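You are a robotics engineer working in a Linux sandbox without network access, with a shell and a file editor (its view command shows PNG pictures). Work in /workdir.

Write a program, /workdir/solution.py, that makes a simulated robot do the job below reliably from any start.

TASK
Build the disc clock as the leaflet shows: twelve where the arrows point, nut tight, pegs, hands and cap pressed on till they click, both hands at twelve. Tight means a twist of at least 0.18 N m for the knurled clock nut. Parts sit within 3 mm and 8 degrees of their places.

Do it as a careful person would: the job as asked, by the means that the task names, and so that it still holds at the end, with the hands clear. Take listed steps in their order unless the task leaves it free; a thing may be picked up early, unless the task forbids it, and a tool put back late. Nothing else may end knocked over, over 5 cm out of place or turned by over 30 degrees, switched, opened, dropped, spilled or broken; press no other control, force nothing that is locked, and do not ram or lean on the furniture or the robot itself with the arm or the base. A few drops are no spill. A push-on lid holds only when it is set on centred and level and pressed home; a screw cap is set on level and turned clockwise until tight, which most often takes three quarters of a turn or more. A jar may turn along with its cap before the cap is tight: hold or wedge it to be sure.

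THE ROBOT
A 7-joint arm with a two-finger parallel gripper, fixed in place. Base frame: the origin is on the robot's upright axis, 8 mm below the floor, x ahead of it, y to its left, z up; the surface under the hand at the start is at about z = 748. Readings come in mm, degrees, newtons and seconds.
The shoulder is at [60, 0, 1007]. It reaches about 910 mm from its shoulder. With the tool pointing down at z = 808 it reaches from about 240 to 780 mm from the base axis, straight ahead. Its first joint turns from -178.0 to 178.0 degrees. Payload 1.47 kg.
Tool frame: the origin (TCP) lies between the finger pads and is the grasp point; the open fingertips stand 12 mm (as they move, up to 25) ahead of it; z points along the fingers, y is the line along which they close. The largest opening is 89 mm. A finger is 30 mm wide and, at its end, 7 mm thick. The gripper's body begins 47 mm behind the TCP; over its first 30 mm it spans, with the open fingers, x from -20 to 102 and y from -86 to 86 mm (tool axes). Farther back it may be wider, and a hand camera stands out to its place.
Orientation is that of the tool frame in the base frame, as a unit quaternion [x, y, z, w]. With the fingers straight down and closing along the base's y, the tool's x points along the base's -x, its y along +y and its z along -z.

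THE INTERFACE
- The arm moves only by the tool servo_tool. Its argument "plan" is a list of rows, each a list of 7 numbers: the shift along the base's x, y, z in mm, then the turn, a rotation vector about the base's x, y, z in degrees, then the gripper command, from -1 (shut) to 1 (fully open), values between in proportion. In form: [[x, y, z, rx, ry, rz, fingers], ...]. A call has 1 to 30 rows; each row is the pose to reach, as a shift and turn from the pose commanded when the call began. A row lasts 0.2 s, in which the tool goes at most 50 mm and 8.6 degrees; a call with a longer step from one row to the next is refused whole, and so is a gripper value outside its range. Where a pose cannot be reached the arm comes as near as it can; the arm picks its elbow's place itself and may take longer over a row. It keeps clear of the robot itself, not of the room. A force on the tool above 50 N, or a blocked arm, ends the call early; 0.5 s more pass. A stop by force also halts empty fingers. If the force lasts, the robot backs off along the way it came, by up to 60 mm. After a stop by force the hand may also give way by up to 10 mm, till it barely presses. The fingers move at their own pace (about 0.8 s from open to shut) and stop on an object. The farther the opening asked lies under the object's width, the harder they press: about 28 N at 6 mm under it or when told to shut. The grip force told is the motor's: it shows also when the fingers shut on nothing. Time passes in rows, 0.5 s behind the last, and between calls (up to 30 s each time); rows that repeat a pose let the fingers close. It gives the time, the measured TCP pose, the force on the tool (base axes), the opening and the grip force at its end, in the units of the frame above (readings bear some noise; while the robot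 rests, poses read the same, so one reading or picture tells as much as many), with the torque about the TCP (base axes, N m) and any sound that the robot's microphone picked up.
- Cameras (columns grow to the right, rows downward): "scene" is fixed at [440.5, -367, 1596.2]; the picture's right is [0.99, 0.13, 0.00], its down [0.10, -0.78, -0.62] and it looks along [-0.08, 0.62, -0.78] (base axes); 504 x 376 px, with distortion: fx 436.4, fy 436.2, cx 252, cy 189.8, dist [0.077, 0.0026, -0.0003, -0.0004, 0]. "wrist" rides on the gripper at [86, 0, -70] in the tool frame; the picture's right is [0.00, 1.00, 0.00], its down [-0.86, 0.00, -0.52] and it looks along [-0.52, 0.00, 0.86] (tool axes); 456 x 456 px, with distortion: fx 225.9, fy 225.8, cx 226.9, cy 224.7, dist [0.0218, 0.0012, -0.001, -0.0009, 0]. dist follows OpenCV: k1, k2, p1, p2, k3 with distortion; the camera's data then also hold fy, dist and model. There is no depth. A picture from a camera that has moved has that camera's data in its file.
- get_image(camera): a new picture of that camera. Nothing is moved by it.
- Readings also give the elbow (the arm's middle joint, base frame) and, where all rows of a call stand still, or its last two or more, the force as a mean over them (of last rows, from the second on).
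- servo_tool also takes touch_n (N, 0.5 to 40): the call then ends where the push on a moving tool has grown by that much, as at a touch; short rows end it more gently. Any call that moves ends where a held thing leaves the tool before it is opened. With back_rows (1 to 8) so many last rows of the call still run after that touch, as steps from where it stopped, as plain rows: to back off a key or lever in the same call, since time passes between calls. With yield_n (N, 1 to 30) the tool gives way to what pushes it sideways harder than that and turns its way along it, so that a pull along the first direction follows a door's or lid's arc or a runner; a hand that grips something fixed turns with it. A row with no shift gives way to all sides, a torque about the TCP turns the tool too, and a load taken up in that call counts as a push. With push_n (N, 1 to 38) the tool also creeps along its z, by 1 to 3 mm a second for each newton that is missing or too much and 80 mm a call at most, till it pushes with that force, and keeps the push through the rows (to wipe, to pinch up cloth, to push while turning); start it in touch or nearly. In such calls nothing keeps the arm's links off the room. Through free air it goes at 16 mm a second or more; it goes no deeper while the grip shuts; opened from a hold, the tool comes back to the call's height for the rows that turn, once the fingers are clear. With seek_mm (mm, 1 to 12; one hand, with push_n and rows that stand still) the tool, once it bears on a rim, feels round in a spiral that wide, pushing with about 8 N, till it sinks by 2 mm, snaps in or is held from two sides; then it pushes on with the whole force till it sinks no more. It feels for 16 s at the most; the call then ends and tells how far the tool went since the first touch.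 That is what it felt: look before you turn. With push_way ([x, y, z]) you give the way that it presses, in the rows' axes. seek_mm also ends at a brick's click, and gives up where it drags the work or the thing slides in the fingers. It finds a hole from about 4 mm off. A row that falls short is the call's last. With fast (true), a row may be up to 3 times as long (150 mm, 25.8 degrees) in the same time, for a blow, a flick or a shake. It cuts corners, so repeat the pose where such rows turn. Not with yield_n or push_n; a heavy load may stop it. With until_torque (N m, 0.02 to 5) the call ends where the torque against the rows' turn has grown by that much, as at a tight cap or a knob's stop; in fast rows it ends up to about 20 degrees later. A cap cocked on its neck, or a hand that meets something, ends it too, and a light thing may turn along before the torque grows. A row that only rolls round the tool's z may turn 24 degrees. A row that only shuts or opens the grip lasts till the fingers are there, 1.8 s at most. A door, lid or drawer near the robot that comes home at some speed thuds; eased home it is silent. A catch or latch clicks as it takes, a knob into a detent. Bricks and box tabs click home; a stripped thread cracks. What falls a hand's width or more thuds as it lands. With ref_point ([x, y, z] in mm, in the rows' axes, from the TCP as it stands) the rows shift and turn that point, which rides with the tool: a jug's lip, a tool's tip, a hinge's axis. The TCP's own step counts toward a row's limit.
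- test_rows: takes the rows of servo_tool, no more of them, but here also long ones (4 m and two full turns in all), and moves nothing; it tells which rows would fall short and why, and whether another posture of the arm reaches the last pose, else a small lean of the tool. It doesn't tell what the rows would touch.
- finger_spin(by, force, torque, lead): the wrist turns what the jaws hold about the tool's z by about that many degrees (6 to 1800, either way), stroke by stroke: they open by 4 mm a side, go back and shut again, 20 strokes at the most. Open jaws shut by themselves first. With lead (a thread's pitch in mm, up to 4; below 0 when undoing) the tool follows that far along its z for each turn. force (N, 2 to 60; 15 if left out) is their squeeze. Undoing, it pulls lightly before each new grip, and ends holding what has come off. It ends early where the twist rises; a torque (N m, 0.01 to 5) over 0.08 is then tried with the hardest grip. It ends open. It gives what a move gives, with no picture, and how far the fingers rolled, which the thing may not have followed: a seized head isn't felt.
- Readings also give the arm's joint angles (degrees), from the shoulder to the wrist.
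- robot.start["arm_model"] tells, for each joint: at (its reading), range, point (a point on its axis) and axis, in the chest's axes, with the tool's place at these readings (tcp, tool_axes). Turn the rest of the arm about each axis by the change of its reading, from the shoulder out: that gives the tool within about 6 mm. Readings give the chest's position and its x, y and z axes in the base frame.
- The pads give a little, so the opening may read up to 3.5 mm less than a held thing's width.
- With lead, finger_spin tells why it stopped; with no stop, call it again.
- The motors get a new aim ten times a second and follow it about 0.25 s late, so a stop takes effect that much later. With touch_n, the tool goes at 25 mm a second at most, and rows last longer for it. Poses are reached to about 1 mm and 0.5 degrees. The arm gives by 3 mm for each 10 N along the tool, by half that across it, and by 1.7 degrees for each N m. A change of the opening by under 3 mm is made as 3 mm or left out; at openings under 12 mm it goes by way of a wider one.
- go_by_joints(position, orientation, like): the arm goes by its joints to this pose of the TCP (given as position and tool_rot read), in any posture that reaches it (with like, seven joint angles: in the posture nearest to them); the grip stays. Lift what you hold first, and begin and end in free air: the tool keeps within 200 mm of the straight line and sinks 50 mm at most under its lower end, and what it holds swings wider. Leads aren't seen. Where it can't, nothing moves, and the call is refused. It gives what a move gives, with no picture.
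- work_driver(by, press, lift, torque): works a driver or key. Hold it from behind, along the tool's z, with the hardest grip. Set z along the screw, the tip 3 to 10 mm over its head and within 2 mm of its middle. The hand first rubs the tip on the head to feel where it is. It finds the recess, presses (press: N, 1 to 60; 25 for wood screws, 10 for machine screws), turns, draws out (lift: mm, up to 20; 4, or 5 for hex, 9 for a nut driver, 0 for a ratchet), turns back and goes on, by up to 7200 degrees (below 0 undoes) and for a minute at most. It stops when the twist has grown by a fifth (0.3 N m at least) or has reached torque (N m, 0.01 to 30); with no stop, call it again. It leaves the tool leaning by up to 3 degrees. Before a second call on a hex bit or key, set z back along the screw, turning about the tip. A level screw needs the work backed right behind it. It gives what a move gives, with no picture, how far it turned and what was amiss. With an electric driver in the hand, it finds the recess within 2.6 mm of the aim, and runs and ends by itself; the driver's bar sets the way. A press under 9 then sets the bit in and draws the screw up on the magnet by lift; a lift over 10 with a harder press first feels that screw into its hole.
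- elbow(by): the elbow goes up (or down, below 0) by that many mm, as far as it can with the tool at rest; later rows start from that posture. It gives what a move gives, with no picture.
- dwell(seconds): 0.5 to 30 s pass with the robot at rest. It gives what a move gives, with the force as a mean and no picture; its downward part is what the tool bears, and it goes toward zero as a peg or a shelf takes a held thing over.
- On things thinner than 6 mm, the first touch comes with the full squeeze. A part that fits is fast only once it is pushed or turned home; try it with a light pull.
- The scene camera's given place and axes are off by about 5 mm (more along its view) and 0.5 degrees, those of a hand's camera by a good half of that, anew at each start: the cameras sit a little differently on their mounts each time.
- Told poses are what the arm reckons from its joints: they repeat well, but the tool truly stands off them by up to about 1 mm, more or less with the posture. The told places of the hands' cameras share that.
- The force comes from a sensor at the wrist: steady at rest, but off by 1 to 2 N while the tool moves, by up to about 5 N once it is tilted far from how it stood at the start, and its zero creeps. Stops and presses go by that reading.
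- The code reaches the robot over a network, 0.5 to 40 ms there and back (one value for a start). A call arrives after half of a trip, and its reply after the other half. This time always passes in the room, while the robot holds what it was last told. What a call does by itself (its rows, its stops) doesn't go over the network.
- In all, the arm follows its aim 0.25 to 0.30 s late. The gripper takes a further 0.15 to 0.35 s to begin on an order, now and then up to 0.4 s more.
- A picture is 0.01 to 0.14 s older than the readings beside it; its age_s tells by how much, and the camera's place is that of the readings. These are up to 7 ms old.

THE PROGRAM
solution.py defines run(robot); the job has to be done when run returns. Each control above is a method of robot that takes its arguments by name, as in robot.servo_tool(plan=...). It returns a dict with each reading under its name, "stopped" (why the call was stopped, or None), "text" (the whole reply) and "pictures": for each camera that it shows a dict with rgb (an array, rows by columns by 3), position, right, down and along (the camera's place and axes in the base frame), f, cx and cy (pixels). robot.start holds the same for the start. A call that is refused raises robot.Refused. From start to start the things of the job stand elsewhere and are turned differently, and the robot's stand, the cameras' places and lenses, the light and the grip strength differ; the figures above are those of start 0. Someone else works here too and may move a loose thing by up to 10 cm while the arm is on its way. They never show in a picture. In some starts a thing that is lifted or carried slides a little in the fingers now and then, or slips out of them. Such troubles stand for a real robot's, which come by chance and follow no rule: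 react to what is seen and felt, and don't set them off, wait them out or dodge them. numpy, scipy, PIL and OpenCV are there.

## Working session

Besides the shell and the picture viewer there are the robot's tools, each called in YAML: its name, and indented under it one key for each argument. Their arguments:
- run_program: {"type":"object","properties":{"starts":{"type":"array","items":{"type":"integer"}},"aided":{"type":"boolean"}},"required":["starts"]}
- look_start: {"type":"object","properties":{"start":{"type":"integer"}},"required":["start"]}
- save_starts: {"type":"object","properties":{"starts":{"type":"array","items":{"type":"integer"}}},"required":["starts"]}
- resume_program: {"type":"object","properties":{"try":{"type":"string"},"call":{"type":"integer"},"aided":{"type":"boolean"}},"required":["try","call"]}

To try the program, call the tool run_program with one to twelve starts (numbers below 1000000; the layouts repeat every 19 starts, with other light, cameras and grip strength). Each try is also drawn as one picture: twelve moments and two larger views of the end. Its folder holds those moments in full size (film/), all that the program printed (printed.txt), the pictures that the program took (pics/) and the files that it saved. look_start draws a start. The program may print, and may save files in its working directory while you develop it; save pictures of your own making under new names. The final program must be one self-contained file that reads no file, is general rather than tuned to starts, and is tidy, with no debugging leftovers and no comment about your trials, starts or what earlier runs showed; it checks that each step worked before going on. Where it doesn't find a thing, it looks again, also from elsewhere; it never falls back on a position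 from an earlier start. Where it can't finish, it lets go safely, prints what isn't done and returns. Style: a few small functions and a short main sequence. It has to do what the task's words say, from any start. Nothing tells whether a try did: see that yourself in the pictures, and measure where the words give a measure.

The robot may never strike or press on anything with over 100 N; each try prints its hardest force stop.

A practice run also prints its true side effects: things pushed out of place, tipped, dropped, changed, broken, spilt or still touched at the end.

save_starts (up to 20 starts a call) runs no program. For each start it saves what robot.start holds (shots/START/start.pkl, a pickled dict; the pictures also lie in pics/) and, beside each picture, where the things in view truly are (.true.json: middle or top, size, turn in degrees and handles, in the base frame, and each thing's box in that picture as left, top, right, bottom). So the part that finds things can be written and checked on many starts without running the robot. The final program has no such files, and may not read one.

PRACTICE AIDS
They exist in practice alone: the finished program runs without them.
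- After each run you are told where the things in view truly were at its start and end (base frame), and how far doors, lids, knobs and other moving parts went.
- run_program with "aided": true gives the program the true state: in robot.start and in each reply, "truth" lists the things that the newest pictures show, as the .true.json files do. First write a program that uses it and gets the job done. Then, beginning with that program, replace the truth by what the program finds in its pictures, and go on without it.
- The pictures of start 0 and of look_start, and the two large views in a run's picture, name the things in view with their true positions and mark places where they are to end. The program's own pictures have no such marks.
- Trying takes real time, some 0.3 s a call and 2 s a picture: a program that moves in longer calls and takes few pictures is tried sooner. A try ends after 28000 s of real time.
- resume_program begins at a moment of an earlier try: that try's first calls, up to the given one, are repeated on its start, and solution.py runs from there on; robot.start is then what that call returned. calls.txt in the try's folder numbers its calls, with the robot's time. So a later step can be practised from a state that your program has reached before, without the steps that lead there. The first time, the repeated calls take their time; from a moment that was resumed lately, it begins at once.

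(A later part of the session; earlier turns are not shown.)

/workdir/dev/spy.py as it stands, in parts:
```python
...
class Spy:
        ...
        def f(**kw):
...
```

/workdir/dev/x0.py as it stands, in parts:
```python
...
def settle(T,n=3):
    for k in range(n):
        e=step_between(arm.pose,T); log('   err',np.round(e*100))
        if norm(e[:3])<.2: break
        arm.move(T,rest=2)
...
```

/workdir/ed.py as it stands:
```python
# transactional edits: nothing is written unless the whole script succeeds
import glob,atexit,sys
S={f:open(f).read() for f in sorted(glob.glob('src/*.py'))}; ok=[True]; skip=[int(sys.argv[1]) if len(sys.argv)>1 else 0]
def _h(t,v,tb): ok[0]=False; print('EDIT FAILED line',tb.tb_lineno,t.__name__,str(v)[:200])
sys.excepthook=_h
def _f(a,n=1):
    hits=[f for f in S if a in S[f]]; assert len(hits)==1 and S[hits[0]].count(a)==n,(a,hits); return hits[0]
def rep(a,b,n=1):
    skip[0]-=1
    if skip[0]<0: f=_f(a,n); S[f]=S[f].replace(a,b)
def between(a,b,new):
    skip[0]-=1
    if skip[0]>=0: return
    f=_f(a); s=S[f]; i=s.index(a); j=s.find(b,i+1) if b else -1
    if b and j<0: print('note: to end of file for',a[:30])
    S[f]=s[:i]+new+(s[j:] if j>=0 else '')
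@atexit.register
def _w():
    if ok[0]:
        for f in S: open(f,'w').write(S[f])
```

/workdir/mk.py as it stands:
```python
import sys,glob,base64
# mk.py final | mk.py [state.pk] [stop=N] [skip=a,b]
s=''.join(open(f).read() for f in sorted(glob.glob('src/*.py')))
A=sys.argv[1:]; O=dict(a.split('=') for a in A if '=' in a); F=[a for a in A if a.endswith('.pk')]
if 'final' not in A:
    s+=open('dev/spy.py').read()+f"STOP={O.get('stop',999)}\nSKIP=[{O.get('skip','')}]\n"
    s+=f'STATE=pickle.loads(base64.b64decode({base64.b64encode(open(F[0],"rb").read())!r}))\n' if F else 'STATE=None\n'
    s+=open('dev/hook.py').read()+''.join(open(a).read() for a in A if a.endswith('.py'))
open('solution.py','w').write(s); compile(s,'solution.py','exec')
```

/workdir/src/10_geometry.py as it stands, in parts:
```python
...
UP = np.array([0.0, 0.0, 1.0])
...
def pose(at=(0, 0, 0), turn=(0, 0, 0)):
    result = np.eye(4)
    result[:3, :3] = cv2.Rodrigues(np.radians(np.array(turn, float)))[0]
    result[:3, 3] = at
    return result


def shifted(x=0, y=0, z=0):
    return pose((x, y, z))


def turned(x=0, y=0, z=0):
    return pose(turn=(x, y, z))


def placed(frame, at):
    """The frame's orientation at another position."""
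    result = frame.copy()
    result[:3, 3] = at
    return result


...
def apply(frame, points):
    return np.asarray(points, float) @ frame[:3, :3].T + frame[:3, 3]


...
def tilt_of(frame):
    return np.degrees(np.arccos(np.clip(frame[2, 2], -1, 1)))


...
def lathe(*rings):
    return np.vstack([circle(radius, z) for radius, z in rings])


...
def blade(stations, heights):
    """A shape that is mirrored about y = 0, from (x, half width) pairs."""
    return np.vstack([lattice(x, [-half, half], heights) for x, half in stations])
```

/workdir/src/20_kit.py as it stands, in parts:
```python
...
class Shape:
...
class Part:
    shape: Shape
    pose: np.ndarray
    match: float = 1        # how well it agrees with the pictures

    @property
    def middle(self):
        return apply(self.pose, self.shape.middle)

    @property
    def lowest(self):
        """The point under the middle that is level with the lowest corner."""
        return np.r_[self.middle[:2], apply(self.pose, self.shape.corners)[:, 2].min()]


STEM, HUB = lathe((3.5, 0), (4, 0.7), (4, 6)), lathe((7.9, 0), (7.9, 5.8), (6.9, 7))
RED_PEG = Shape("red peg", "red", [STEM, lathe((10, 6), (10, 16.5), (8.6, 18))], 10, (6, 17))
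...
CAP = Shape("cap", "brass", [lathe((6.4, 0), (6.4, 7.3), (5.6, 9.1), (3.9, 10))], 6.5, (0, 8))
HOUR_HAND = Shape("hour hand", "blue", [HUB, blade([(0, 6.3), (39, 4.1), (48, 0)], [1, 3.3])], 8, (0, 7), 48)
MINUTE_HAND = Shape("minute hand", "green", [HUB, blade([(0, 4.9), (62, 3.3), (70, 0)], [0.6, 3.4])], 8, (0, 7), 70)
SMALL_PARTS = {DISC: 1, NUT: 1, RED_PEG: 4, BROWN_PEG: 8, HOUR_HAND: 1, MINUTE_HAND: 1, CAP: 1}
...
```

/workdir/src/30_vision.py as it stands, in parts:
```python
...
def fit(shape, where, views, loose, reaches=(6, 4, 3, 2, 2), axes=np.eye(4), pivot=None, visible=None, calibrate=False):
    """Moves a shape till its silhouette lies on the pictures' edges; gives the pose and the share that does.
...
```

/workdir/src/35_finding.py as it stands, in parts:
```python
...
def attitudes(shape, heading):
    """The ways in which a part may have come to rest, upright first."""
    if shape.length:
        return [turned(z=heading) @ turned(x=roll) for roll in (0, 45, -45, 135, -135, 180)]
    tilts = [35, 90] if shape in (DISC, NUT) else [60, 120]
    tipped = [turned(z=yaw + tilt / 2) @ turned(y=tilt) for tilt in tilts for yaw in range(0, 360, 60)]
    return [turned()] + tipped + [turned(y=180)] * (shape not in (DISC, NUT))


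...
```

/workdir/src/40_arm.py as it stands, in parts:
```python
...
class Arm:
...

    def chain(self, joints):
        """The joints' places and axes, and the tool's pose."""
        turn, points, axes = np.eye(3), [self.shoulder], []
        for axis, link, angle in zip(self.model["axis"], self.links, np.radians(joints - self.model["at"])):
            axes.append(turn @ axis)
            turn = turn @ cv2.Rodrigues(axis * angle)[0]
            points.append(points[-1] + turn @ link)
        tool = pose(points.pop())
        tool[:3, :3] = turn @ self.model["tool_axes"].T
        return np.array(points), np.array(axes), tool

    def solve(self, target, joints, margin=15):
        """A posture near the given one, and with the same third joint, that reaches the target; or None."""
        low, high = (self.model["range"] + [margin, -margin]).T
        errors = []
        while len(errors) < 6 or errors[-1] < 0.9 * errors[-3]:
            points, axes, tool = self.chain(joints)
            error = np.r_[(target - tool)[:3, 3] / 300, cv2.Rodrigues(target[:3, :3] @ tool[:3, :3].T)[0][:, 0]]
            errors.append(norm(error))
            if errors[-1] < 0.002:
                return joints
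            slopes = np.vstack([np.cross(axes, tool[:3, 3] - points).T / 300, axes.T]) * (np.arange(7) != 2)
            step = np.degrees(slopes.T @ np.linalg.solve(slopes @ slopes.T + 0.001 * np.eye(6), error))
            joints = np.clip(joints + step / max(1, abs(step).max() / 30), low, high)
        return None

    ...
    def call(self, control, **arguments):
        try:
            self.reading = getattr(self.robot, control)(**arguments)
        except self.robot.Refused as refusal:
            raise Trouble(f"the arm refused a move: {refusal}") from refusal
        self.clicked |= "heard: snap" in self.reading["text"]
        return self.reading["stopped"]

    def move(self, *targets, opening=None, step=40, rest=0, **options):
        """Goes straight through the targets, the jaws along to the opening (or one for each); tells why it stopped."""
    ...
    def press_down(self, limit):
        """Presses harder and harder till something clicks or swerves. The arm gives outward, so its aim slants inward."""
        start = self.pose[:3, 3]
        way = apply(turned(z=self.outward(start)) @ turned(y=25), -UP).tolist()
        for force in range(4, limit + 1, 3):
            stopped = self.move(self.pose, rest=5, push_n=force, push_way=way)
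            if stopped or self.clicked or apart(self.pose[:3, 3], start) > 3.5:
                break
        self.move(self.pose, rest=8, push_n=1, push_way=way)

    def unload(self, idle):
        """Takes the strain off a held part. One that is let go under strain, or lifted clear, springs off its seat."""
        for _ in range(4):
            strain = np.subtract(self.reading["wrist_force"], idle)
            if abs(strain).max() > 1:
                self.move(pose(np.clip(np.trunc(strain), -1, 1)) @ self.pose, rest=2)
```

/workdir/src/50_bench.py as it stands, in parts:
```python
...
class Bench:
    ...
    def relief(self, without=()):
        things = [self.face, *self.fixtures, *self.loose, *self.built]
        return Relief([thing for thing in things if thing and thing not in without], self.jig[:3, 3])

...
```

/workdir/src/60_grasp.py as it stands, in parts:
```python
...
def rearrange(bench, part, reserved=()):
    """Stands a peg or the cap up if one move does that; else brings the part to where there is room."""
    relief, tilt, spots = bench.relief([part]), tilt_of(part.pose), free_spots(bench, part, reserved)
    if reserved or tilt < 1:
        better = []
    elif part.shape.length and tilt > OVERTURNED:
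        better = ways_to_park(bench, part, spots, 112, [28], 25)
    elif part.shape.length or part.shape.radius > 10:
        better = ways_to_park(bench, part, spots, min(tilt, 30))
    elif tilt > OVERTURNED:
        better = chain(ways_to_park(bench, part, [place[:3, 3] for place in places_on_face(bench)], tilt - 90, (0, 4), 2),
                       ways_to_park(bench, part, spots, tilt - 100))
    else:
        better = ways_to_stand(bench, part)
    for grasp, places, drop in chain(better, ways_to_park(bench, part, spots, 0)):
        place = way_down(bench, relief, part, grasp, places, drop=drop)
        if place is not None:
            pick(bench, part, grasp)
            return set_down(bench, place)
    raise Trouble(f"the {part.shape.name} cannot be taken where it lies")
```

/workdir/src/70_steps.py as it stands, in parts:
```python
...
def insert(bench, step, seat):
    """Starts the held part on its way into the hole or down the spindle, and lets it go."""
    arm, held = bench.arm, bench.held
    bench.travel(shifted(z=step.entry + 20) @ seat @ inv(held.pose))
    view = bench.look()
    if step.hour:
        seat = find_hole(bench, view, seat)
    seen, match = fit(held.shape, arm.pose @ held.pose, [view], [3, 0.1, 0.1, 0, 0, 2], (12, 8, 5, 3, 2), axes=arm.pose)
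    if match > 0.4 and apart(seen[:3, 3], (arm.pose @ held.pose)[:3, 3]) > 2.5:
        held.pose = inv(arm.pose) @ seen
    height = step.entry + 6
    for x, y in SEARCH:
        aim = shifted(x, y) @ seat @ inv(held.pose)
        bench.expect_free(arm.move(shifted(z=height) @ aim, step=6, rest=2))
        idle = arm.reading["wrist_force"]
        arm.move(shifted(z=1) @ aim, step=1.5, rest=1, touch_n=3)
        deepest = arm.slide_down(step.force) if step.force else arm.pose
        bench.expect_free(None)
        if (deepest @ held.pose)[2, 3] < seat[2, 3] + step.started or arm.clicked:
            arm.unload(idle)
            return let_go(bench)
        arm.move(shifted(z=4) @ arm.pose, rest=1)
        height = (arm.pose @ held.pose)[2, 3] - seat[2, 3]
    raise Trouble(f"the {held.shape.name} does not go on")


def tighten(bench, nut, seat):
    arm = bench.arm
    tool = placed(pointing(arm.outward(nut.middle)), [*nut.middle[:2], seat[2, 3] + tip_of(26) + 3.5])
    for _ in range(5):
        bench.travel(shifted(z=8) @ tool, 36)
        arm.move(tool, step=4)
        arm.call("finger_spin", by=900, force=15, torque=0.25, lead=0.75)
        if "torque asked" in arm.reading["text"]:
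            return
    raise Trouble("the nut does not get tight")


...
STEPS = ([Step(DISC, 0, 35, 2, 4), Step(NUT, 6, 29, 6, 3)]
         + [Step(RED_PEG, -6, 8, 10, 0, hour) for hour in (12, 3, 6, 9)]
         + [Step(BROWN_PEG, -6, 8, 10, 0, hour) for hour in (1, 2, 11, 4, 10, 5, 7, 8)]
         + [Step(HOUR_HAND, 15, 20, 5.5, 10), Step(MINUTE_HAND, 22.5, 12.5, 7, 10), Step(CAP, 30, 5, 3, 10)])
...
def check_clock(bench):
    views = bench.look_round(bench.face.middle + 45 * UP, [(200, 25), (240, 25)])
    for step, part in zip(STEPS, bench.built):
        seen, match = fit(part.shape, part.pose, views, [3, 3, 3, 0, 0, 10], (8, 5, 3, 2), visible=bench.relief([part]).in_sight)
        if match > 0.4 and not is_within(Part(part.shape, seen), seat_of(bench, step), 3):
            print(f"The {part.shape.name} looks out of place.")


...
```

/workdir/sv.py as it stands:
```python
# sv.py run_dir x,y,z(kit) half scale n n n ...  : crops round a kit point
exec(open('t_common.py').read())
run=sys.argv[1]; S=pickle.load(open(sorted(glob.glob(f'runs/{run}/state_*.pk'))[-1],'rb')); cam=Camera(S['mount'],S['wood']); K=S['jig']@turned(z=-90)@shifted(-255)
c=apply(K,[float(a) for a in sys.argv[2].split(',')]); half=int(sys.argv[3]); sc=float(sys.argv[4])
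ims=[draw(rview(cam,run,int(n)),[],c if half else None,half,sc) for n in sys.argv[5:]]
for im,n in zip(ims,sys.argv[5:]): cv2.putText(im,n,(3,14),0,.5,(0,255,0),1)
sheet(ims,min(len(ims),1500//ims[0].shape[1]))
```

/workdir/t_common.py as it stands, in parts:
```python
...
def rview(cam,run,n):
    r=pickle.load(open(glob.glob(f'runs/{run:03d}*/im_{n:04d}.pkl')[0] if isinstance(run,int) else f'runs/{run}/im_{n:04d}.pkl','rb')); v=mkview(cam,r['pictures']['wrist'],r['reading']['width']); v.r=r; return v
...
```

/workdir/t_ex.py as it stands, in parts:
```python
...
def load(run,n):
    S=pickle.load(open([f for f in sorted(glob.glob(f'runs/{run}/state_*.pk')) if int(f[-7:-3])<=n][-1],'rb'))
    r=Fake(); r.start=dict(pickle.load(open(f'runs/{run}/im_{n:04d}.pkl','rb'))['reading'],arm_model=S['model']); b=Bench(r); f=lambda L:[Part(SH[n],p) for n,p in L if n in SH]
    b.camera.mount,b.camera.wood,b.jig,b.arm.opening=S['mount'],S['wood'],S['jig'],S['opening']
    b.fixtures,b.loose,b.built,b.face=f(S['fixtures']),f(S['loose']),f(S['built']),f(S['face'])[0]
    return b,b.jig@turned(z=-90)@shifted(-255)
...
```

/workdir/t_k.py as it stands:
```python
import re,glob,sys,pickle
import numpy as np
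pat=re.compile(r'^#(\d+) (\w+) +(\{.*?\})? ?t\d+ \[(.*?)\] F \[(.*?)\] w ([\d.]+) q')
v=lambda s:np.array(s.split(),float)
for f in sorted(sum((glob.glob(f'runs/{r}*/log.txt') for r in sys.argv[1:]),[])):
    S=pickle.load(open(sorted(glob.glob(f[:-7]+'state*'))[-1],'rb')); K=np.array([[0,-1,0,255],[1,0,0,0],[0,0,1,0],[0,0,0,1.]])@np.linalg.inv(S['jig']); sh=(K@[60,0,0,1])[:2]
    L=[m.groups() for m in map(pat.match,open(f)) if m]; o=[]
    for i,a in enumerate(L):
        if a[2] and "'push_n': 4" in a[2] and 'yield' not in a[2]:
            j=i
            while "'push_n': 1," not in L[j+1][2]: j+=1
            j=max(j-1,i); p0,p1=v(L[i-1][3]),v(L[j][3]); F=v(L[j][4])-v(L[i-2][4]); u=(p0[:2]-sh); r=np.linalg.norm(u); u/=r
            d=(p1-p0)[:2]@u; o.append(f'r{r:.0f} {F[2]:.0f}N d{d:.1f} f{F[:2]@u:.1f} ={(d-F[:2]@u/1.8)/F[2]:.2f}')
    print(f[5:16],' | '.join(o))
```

```bash
cd /workdir && ./L 034_start44 170 | sed -n '/hour hand., 0/,$p' | grep -v best_fit | head -24; ./L 034_start41 170 | sed -n '/hour hand., 0/,$p' | grep -v -E 'best_fit|inspect_spindle'; python - <<'EOF'
import pickle,numpy as np
S=pickle.load(open('runs/034_start40/state_0294.pk','rb')); print(S['model']['range'])
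EOF
./D 034_start40 307 324 120 | grep go_by
```

```text
=== mount [('hour hand', 0)] call 830 cpu 55 real 1844
 fit inspect_spindle nut [-0.   0.3  0. ]  m0.53
on spindle None
examined hour hand [536.4  57.6  13.9] t31 y90 m0.82 <true[ 0.5 -0.6 -0.5] t38> im 847
 fit pick hour hand [ 0.1  0.  -0. ]  m0.78
picked sc0.46 o12 lean0 w4.1 at [52.6 -0.3 18. ] <true[ 1.8 -1.4  5.5] t89>
let go hour hand [655.2 -19.9  11.8] t1 y59 m1.00 <true[ 3.5 -1.3 -5.7] t90>
examined hour hand [658.4 -19.8   8.8] t20 y60 m0.47 <true[ 0.7 -1.6 -1.1] t90> im 866
 fit pick hour hand [-3.6  1.   0. ] [ 0.   0.  -3.1] m0.24
!!! TROUBLE the hour hand has moved call 868
 fit inspect_spindle nut [0.1 0.2 0.2]  m0.49
on spindle None
examined hour hand [658.4 -19.8   8.6] t15 y60 m0.48 <true[ 0.6 -1.5 -0.8] t90> im 881
 fit pick hour hand [-3.6  0.5  0. ] [ 0.   0.  -2.4] m0.22
!!! TROUBLE the hour hand has moved call 883
 fit inspect_spindle nut [ 0.1 -0.1 -0.2]  m0.53
on spindle None
examined hour hand [658.3 -19.8   8.7] t18 y60 m0.50 <true[ 0.7 -1.6 -1. ] t90> im 896
 fit pick hour hand [-3.4  1.1  0. ] [ 0.   0.  -2.7] m0.22
!!! TROUBLE the hour hand has moved call 898
 fit inspect_spindle nut [ 0.  -0.2 -0. ]  m0.51
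on spindle None
examined hour hand [658.6 -19.7   9. ] t16 y60 m0.48 <true[ 0.4 -1.7 -1.3] t90> im 911
 fit pick hour hand [-3.5  0.8  0. ] [ 0.   0.  -2.5] m0.21
=== mount [('hour hand', 0)] call 916 cpu 69 real 2098
on spindle None
examined hour hand [526.4  69.1  18.2] t0 y85 m0.67 <true[-0.1 -0.9 -0.7] t0> im 931
 fit pick hour hand [-0.5 -0.4  0. ]  m0.94
picked sc0.98 o12 lean0 w16.0 at [ 3.4 -0.  22.5] <true[ 0.5 -0.3 -0.7] t0>
 fit insert hour hand [-0.   0.1 -0. ]  m0.71
 slide (10,)  [254.9   0.6  62.6] <true[ 0.7 -1.1 -0. ] t0>
let go hour hand [254.6  -1.   66.5] t0 y88 m1.00 <true[ 0.  -0.3 -2. ] t6>
on spindle hour hand [254.7  -0.6  67.6] t7 y90 m0.76
 press 19 CLICK [-0.2 -1.  -1.1] <blue  [255.5  18.8  64.4] in[20.3 -3.5 29.4] tilt 0/0>
=== mount [('minute hand', 0)] call 966 cpu 70 real 2226
on spindle None
examined minute hand [572.3  58.1  18.7] t8 y90 m0.82 <-> im 981
 fit pick minute hand [-0.1 -0.3 -0. ]  m0.85
picked sc1.06 o12 lean10 w16.0 at [ 1.9 -0.1 21.5] <->
let go minute hand [ 116.  -109.5    8.8] t0 y110 m1.00 <->
examined minute hand [ 115.4 -110.     4. ] t2 y110 m0.63 <-> im 999
 fit pick minute hand [-0.   0.4  0. ]  m0.64
picked sc1.01 o12 lean0 w16.0 at [ 0.4  0.  22.3] <->
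 fit insert minute hand [-0.1 -0.1 -0. ]  m0.74
 slide (10,)  [254.7  -0.6  70.7] <->
let go minute hand [254.7  -0.6  74.2] t0 y88 m1.00 <->
on spindle minute hand [254.4  -1.4  74.3] t7 y87 m0.67
 press 10 CLICK [-0.1 -0.6 -1.2] <blue  [255.5  18.8  64.4] in[20.7 -3.9 36.8] tilt 0/0>
=== mount [('cap', 0)] call 1028 cpu 72 real 2355
on spindle None
examined cap [484.7  71.6  12.3] t90 y-105 m0.78 <-> im 1045
 fit pick cap [ 0.1 -0.1  0. ] [ 0.  -0.   0.6] m0.69
picked sc1.17 o12 lean10 w12.8 at [-8.2  0.  20.4] <->
let go cap [117.2 -92.5   6.4] t90 y65 m1.00 <->
examined cap [117.5 -92.4   6.1] t90 y60 m0.60 <-> im 1064
 fit pick cap [ 0.2  0.7 -0. ] [0.  0.  0.7] m0.64
picked sc0.79 o12 lean0 w13.1 at [-13.7   0.   20.1] <->
!!! TROUBLE the arm refused a move: it found no way there; nothing moved call 1071
let go cap [251.5 -83.1  63.2] t0 y147 m1.00 <->
examined cap [252.5 -83.4  63. ] t180 y179 m0.83 <-> im 1085
 fit pick cap [-0.5 -0.1 -0. ]  m0.84
picked sc0.82 o12 lean10 w12.8 at [-9.7  0.  22.1] <->
let go cap [ 118.1 -102.3   11.8] t100 y18 m1.00 <->
examined cap [ 114.8 -103.8    6.4] t95 y25 m0.57 <-> im 1105
 fit pick cap [-0.1 -0.1 -0. ]  m0.70
picked sc0.61 o12 lean4 w12.8 at [-13.9  -0.   21.6] <->
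!!! TROUBLE the arm refused a move: it found no way there; nothing moved call 1112
let go cap [251.4 -83.1  62.5] t0 y107 m1.00 <->
examined cap [250.8 -82.6  61.4] t0 y49 m0.84 <-> im 1126
 fit pick cap [ 0.3 -0.4 -0. ] [ 0.   0.  -1.1] m0.83
picked sc1.00 o12 lean0 w12.8 at [-0.2  0.  22.2] <->
 fit insert cap [-0.1 -0.5 -0. ]  m0.89
 slide (10,)  [254.9   0.3  77.3] <->
let go cap [254.8  -1.2  81.6] t0 y58 m1.00 <->
on spindle cap [254.8  -1.3  81.3] t3 y80 m0.66
 press 19 CLICK [ 0.  -0.5 -1.1] <blue  [255.5  18.8  64.4] in[20.3 -3.5 46.7] tilt 0/0>
 fit check_clock centre disc [ 1.1  0.6 -1. ]  m0.70
 fit check_clock nut [-0.2  0.4  2.8]  m0.57
 fit check_clock red peg [ 0.9 -0.3 -0.6] [-0.  -0.   1.4] m0.90
 fit check_clock red peg [-0.8 -1.5 -0.4] [-0.   0.  -1.9] m0.96
 fit check_clock red peg [ 1.2 -0.6 -0.3]  m0.96
 fit check_clock red peg [-1.  -1.6 -0.4] [ 0.  -0.   1.3] m0.95
 fit check_clock brown peg [ 0.1 -0.8 -0.3] [-0. -0.  4.] m0.80
 fit check_clock brown peg [-0.2 -1.4 -0.5] [ 0.  -0.   0.8] m0.69
 fit check_clock brown peg [-0.2  0.1 -0.8] [ 0.   0.  -0.7] m0.74
 fit check_clock brown peg [-0.5 -0.   0.2] [-0.   0.  -1.5] m0.71
 fit check_clock brown peg [-1.6 -1.4 -0.8] [ 0.  -0.  -1.8] m0.66
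 fit check_clock brown peg [-1.3 -0.7 -0.7] [-0.   0.  -1.1] m0.74
 fit check_clock brown peg [-0.7 -0.6 -0.4] [-0.   0.   2.5] m0.71
 fit check_clock brown peg [-0.1 -1.9 -0.5] [-0.   0.  -3.3] m0.73
 fit check_clock hour hand [-0.7  0.3 -1.4] [-0.   0.  -1.4] m0.22
 fit check_clock minute hand [ 0.2 -0.  -0. ]  m0.59
 fit check_clock cap [-0.7 -0.  -1.5] [0.  0.  1.7] m0.59
END call 1165 cpu 94 real 2665
The nut looks out of place.
[[-175.0, 175.0], [-116.0, 118.0], [-175.0, 175.0], [-3.0, 181.0], [-175.0, 175.0], [-95.0, 178.0], [-175.0, 175.0]]
#309 go_by {like: [3.5, -28.5, 0.0, 162.5, -7.0, 49.2, 125.0]} t650 [259.6 -87.4 126. ] F [-0.6 0. -0.3] w 19.6 q [ 2 -6
#318 go_by {like: [-3.0, -28.8, 0.0, 165.8, 0.0, 43.0, 95.6]} t662 [273.6 -87.2 112.4] F [-0.4 -0.3 -0.2] w 88.7 q [ 1 1
#320 go_by {like: [1.4, -22.8, 0.0, 161.6, 0.0, 41.3, -0.0]} t665 [253.2 -61.8 112.8] F [-0.5 -0.4 -0.2] w 88.7 q [0 0 0
#322 go_by {like: [5.8, -28.8, 0.0, 165.8, 0.0, 42.9, -95.6]} t668 [232.3 -86.1 112.9] F [-0.4 -0.3 -0.1] w 88.7 q [ -1 
#324 go_by {like: [5.8, -28.9, 0.0, 165.9, 0.0, 43.0, -95.6]} t669 [232. -87. 112.9] F [-0.4 -0.4 0. ] w 88.7 q [ -1 -1 
```

```bash
cd /workdir && cat > /tmp/e1.py <<'EOF'
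from ed import *
between('    def unload(self, idle):',None,'''    def settle(self, idle):
        """Lets a held part bear just lightly. One that is let go under strain, or lifted clear, springs off its seat."""
        for _ in range(5):
            load = self.upward_force - idle
            if not 0.25 < load < 1.3:
                self.move(shifted(z=1 if load > 1 else -1) @ self.pose, rest=4)


''')
rep('''    def chain(self, joints):''','''    @property
    def upward_force(self):
        return self.reading.get("mean force", self.reading["wrist_force"])[2]

    def chain(self, joints):''')
rep('idle = arm.reading["wrist_force"]','idle = arm.upward_force')
rep('@ aim, step=6, rest=2))','@ aim, step=6, rest=5))')
rep('arm.unload(idle)','arm.settle(idle)')
rep('''        for _ in range(5):
            load =''','''        self.call("dwell", seconds=1)
        for _ in range(5):
            load =''')
rep('turned(y=25), -UP)','turned(y=17), -UP)')
rep('''        low, high = (self.model["range"] + [margin, -margin]).T
''','''        low, high = (self.model["range"] + [margin, -margin]).T
        high[3] += 9        # the elbow has to fold nearly as far as it can
''')
rep('(0, 45, -45, 135, -135, 180)]','(0, 45, -45, 90, -90, 135, -135, 180)]')
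rep('spots, min(tilt, 30))','spots, tilt if tilt < 20 else 40)')
rep('zip(STEPS, bench.built):','zip(STEPS[2:], bench.built[2:]):')
EOF
PYTHONPATH=. python /tmp/e1.py && python mk.py && cat t_ex.py && python t_ex.py 034_start44 658,-20 $(grep -B12 'examined hour hand \[658.4 -19.8   8.8' runs/034_start44/log.txt | grep image | tr -d '#' | cut -d' ' -f1 | tail -3)
```

```text
# t_ex.py run x,y n n n : re-run take_stock on run pictures
exec(open('t_common.py').read())
class Fake: pass
SH={s.name:s for s in list(globals().values()) if isinstance(s,Shape)}
def load(run,n):
    S=pickle.load(open([f for f in sorted(glob.glob(f'runs/{run}/state_*.pk')) if int(f[-7:-3])<=n][-1],'rb'))
    r=Fake(); r.start=dict(pickle.load(open(f'runs/{run}/im_{n:04d}.pkl','rb'))['reading'],arm_model=S['model']); b=Bench(r); f=lambda L:[Part(SH[n],p) for n,p in L if n in SH]
    b.camera.mount,b.camera.wood,b.jig,b.arm.opening=S['mount'],S['wood'],S['jig'],S['opening']
    b.fixtures,b.loose,b.built,b.face=f(S['fixtures']),f(S['loose']),f(S['built']),f(S['face'])[0]
    return b,b.jig@turned(z=-90)@shifted(-255)
def pd(p): return f'{p.shape.name} {apply(inv(K),p.middle).round(1)} t{tilt_of(p.pose):.0f} y{bearing((inv(K)@p.pose)[:,0 if tilt_of(p.pose)<5 or p.shape.length else 2]):.0f} m{p.match:.2f}'
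if sys.argv[0]=='t_ex.py':
    run=sys.argv[1]; ns=list(map(int,sys.argv[3:])); b,K=load(run,ns[0]); c=apply(K,[*map(float,sys.argv[2].split(',')),8]); c[2]=b.relief(b.loose).under(c)+6
    vs=[rview(b.camera,run,n) for n in ns]; found=list(find_parts(vs,b.relief(b.loose),c,45,b.fixtures+b.built))
    for p in found: print(pd(p))
    sheet([draw(v,[(p.shape,p.pose) for p in found],c,80,3) for v in vs],3)
hour hand [659.2 -20.5   8.4] t90 y57 m0.56
```

```bash
cd /workdir && cat t_res.py; python t_res.py 034_start44:HOUR_HAND:659,-20,8:862,864,866; grep -E '^#8(4[0-9]|6[0-6]) image' runs/034_start44/log.txt | tr '\n' ' '; python t_ex.py 034_start44 658,-20 862 864 866
```

```text
exec(open('t_ex.py').read())
ims=[]
for a in sys.argv[1:]:
    run,name,xyz,ns=a.split(':'); ns=list(map(int,ns.split(','))); sh=globals()[name]
    b,K=load(run,ns[0]); c=apply(K,list(map(float,xyz.split(',')))); vs=[rview(b.camera,run,n) for n in ns]; rel=b.relief(b.loose)
    p=recognise(sh,c,0,vs,rel); print(pd(p))
    for v in vs:
        pts,nr=outline(sh,p.pose,v); px=v.pixels(pts); off,cl=edge_offsets(v,sh.colour,px,nr,2); print('  ',len(pts),'clar',cl.mean().round(2),'off',np.percentile(off,[10,50,90]).round(1),end='')
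        sc=4; im=cv2.resize(v.lens['rgb'][:,:,::-1],None,fx=sc,fy=sc,interpolation=cv2.INTER_CUBIC); im=(255*(im/255.)**.7).astype('u1')
        for u,w,k in zip(px,px+off[:,None]*nr,cl):
            cv2.circle(im,tuple(int(round(a)) for a in (u+.5)*sc-.5),1,(255,255,0),-1); cv2.circle(im,tuple(int(round(a)) for a in (w+.5)*sc-.5),1,(0,0,255) if k>.5 else (0,0,0),-1)
        u=v.pixels(c)*sc; ims.append(cv2.getRectSubPix(im,(210,210),(int(u[0]),int(u[1]))))
    print()
sheet(ims,6)
#841 image #845 image #847 image #849 image #861 image #864 image #866 image Traceback (most recent call last):
  File "/workdir/t_res.py", line 5, in <module>
    b,K=load(run,ns[0]); c=apply(K,list(map(float,xyz.split(',')))); vs=[rview(b.camera,run,n) for n in ns]; rel=b.relief(b.loose)
        ~~~~^^^^^^^^^^^
  File "<string>", line 7, in load
FileNotFoundError: [Errno 2] No such file or directory: 'runs/034_start44/im_0862.pkl'
Traceback (most recent call last):
  File "/workdir/t_ex.py", line 13, in <module>
    run=sys.argv[1]; ns=list(map(int,sys.argv[3:])); b,K=load(run,ns[0]); c=apply(K,[*map(float,sys.argv[2].split(',')),8]); c[2]=b.relief(b.loose).under(c)+6
                                                         ~~~~^^^^^^^^^^^
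  File "/workdir/t_ex.py", line 7, in load
    r=Fake(); r.start=dict(pickle.load(open(f'runs/{run}/im_{n:04d}.pkl','rb'))['reading'],arm_model=S['model']); b=Bench(r); f=lambda L:[Part(SH[n],p) for n,p in L if n in SH]
                                       ~~~~^^^^^^^^^^^^^^^^^^^^^^^^^^^^^^^^^^^
FileNotFoundError: [Errno 2] No such file or directory: 'runs/034_start44/im_0862.pkl'
```

View /workdir/v/a.png

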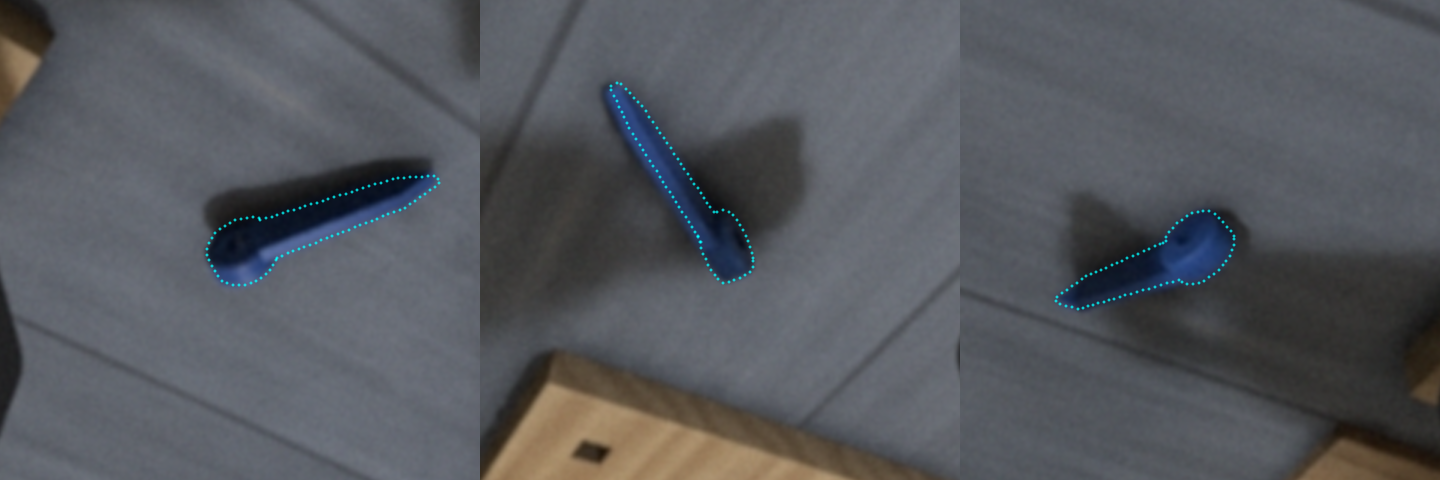

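```bash
cd /workdir && cat > /tmp/t1.py <<'EOF'
exec(open('t_ex.py').read())
run='034_start44'
b,K=load(run,861); rel=b.relief(b.loose)
for ns,c,h in (((861,864,866),[659,-20,8],57),((841,845,847),[536,58,14],90)):
  vs=[rview(b.camera,run,n) for n in ns]; c=apply(K,c)
  for hs in ([1,3.3],[0,4],[0.3,3.8],[0.5,4.5],[1,5],[1.5,5.5]):
    sh=Shape("hour hand", "blue", [HUB, blade([(0, 6.3), (39, 4.1), (48, 0)], hs)], 8, (0, 7), 48); o=[]
    for roll in ((90,-90) if h==57 else (40,-40,140,-140)):
        w,m=fit(sh,placed(K@turned(z=h)@turned(x=roll),c)@pose(-sh.middle),vs,[9,9,6,15,15,15],(8,5,3,2,2,2),visible=rel.in_sight); o.append(f'{roll}: t{tilt_of(w):.0f} m{m:.2f}')
    print(hs,*o)
EOF
python /tmp/t1.py; python sv.py 034_start44 660,-10,8 40 6 861 864 866 868
```

```text
[1, 3.3] 90: t88 m0.54 -90: t92 m0.48
[0, 4] 90: t89 m0.75 -90: t92 m0.55
[0.3, 3.8] 90: t88 m0.67 -90: t92 m0.53
[0.5, 4.5] 90: t89 m0.71 -90: t92 m0.60
[1, 5] 90: t89 m0.66 -90: t92 m0.64
[1.5, 5.5] 90: t89 m0.61 -90: t92 m0.70
[1, 3.3] 40: t31 m0.83 -40: t30 m0.84 140: t152 m0.74 -140: t148 m0.75
[0, 4] 40: t40 m0.87 -40: t4 m0.59 140: t174 m0.59 -140: t140 m0.73
[0.3, 3.8] 40: t38 m0.88 -40: t6 m0.61 140: t172 m0.63 -140: t141 m0.74
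[0.5, 4.5] 40: t40 m0.86 -40: t5 m0.60 140: t174 m0.60 -140: t139 m0.76
[1, 5] 40: t41 m0.83 -40: t6 m0.60 140: t174 m0.60 -140: t139 m0.80
[1.5, 5.5] 40: t41 m0.80 -40: t7 m0.60 140: t175 m0.60 -140: t140 m0.83
```

View /workdir/v/a.png

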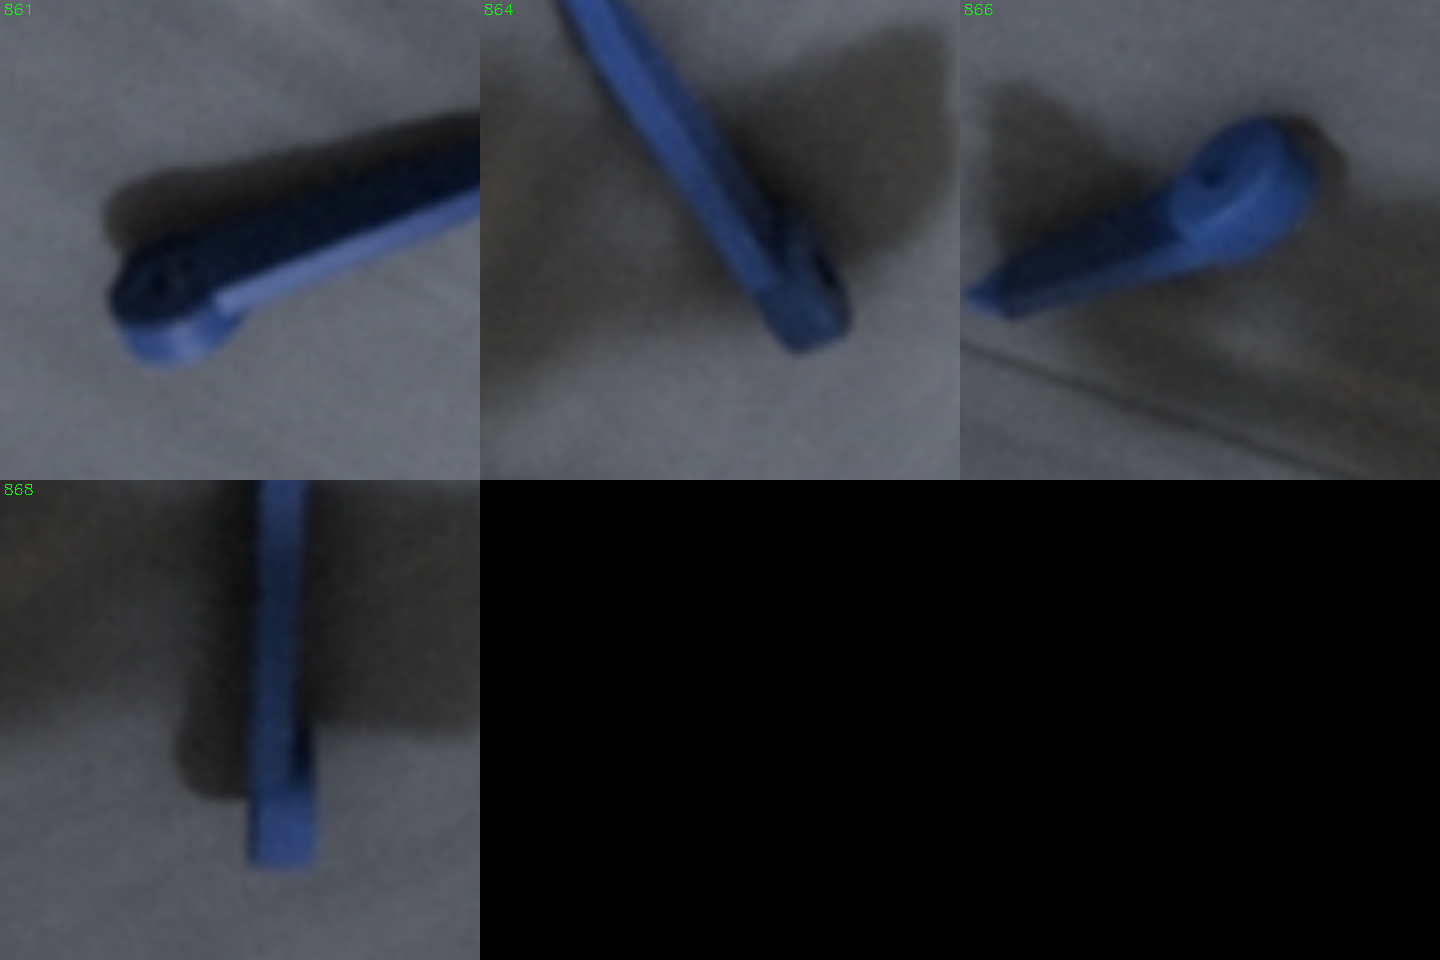

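```bash
cd /workdir && cat > /tmp/t1.py <<'EOF'
exec(open('t_ex.py').read())
def three(run,n): return sorted(int(f[-8:-4]) for f in glob.glob(f'runs/{run}/im_*.pkl') if int(f[-8:-4])<=n)[-3:]
def mk(col,p): return Shape("h",col,[lathe((p[6],0),(p[6],p[7]-1),(p[6]-1,p[7])),blade([(0,p[0]),(p[1],p[2]),(p[3],p[4])],[0,p[5]])],8,(0,7),48)
for col,p,cases in (('blue',[6.3,39,4.1,48,0,4,7.9,7],[('034_start44',866,[659,-20,8],57,90),('034_start44',847,[536,58,14],90,40),('034_start41',931,[526,69,18],85,0)]),
                    ('green',[4.9,62,3.3,70,0,4,7.9,7],[('034_start41',981,[572,58,18],90,0),('034_start41',999,[115,-110,4],110,0),('024_start1',716,[115,-110,4],106,0)])):
    D=[]
    for run,n,c,h,roll in cases:
        b,K=load(run,n); D.append(([rview(b.camera,run,k) for k in three(run,n)],placed(K@turned(z=h)@turned(x=roll),apply(K,c))@shifted(z=-3.5),b.relief(b.loose)))
    def ev(p): return [fit(mk(col,p),w,vs,[9,9,6,15,15,15],(8,5,3,2,2),visible=rel.in_sight) for vs,w,rel in D]
    sc=lambda p:sum(r[1] for r in ev(p)); p=np.array(p,float); best=sc(p)
    for it in range(4):
        for k,d in product(range(8),(1,-1)):
            q=p.copy(); q[k]+=d*(1 if k in(1,3) else .3); s=sc(q)
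            if s>best and q[4]>=0: best,p=s,q
    print(col,p.round(1),[(round(tilt_of(w)),round(m,2)) for w,m in ev(p)])
EOF
python /tmp/t1.py
```

```text
blue [ 6.3 39.   4.1 47.   0.3  4.3  7.9  7.6] [(91, np.float64(0.8)), (41, np.float64(0.88)), (11, np.float64(0.72))]
green [ 5.2 62.   3.6 69.   0.6  4.   8.2  7.3] [(9, np.float64(0.75)), (1, np.float64(0.88)), (1, np.float64(0.88))]
```

```bash
cd /workdir && cat > /tmp/e1.py <<'EOF'
from ed import *
rep('lathe((7.9, 0), (7.9, 5.8), (6.9, 7))','lathe((8, 0), (8, 6.3), (7.2, 7))')
rep('blade([(0, 6.3), (39, 4.1), (48, 0)], [1, 3.3])], 8, (0, 7), 48)','blade([(0, 6.3), (39, 4.1), (47, 0.3)], [0, 4])], 8, (0, 7), 47)')
rep('blade([(0, 4.9), (62, 3.3), (70, 0)], [0.6, 3.4])], 8, (0, 7), 70)','blade([(0, 5.1), (62, 3.5), (69, 0.5)], [0, 4])], 8, (0, 7), 69)')
EOF
PYTHONPATH=. python /tmp/e1.py && python mk.py && cat t_reg.py && time python t_reg.py 034 | tail -15
```

```text
# t_reg.py run-prefix... : replays every examine of the runs against the truth
exec(open('t_ex.py').read()); import re, multiprocessing as mp
_rec=recognise; ALL=[]
def recognise(*a): p=_rec(*a); ALL.append(p); return p
def groups(run):
    ims=[]
    for l in open(f'runs/{run}/log.txt'):
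        m=re.match(r'#(\d+) image',l)
        if m: ims.append(int(m[1]))
        elif l.startswith('examined') or 'is not where it was' in l and 'face' not in l: yield ims[-3:]
def centre(p): return apply(p.pose,(p.shape.corners.min(0)+p.shape.corners.max(0))/2)
def work(run):
    global K; out=[]; seen=[]
    for ns in groups(run):
        b,K=load(run,ns[0]); vs=[rview(b.camera,run,n) for n in ns]; rel=b.relief(b.loose)
        T=[v.told@inv(TC) for v in vs]; c=np.mean([apply(t,[86-107,0,-70+119]) for t in T],0); c[2]=rel.under(c)+6
        if any(apart(c,s)<6 for s in seen[-1:]): continue
        seen.append(c); ALL.clear(); found=list(find_parts(vs,rel,c,45,b.fixtures+b.built))
        TT={tuple(t['centre']):t for v in vs for t in v.r.get('truth') or []}
        TT=[t for t in TT.values() if 'face' not in t['name'] and all(norm(centre(p)-t['centre'])>6 for p in b.built)]
        for t in TT:
            if apart(c,np.array(t['centre']))>30: continue
            F=[p for p in found if p.shape is shape_of(t) and norm(centre(p)-t['centre'])<12]
            if not F: out.append(('MISS',shape_of(t).name,0,0,f'{run} {ns} {apply(inv(K),t["centre"]).round()} t{t["tilt"]}')); continue
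            p=min(F,key=lambda p:norm(centre(p)-t['centre'])); e=norm(centre(p)-t['centre'])
            out.append(('BAD' if e>2.5 or abs(tilt_of(p.pose)-t['tilt'])>8 or p.match<.6 else 'ok',p.shape.name,p.match,e,f'{run} {ns} {pd(p)} true t{t["tilt"]} e{e:.1f}'))
        for p in ALL:
            if TT and p.match>.35 and not any(shape_of(t) is p.shape and norm(centre(p)-t['centre'])<12 for t in TT) and p.shape not in(CAP,MINUTE_HAND): out.append(('FALSE'+'!'*(p in found),p.shape.name,p.match,0,f'{run} {ns} {pd(p)}'))
    return out
if __name__=='__main__':
    O=sum(mp.Pool(2).map(work,[d[5:] for a in sys.argv[1:] for d in sorted(glob.glob(f'runs/{a}*'))],1),[])
    for o in O:
        if o[0]!='ok': print(o[0],o[1][:3],re.sub(' +',' ',o[4]))
    for n in sorted({o[1] for o in O}):
        A=np.array([o[2:4] for o in O if o[1]==n and o[0] in('ok','BAD')])
        if len(A): print(n,len(A),'match',A[:,0].min().round(2),np.median(A[:,0]).round(2),'err',A[:,1].mean().round(2),end='; ')
BAD nut 034_start40 [148, 150, 152] nut [645. 20.4 4. ] t0 y126 m0.55 true t0 e0.9
FALSE red 034_start41 [413, 415, 417] red peg [254. -83.4 51. ] t0 y39 m1.01
BAD bro 034_start41 [524, 526, 528] brown peg [326.5 40.7 57.5] t0 y21 m0.50 true t3 e1.8
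BAD hou 034_start41 [926, 928, 931] hour hand [526.5 69.1 18.1] t9 y84 m0.72 true t0 e0.7
brown peg 52 match 0.5 0.78 err 0.84; centre disc 4 match 0.7 0.8 err 0.76; hour hand 3 match 0.72 0.82 err 0.62; nut 5 match 0.55 0.69 err 0.7; red peg 34 match 0.72 0.9 err 0.7; 
real	0m20.892s
user	0m37.062s
sys	0m0.323s
```

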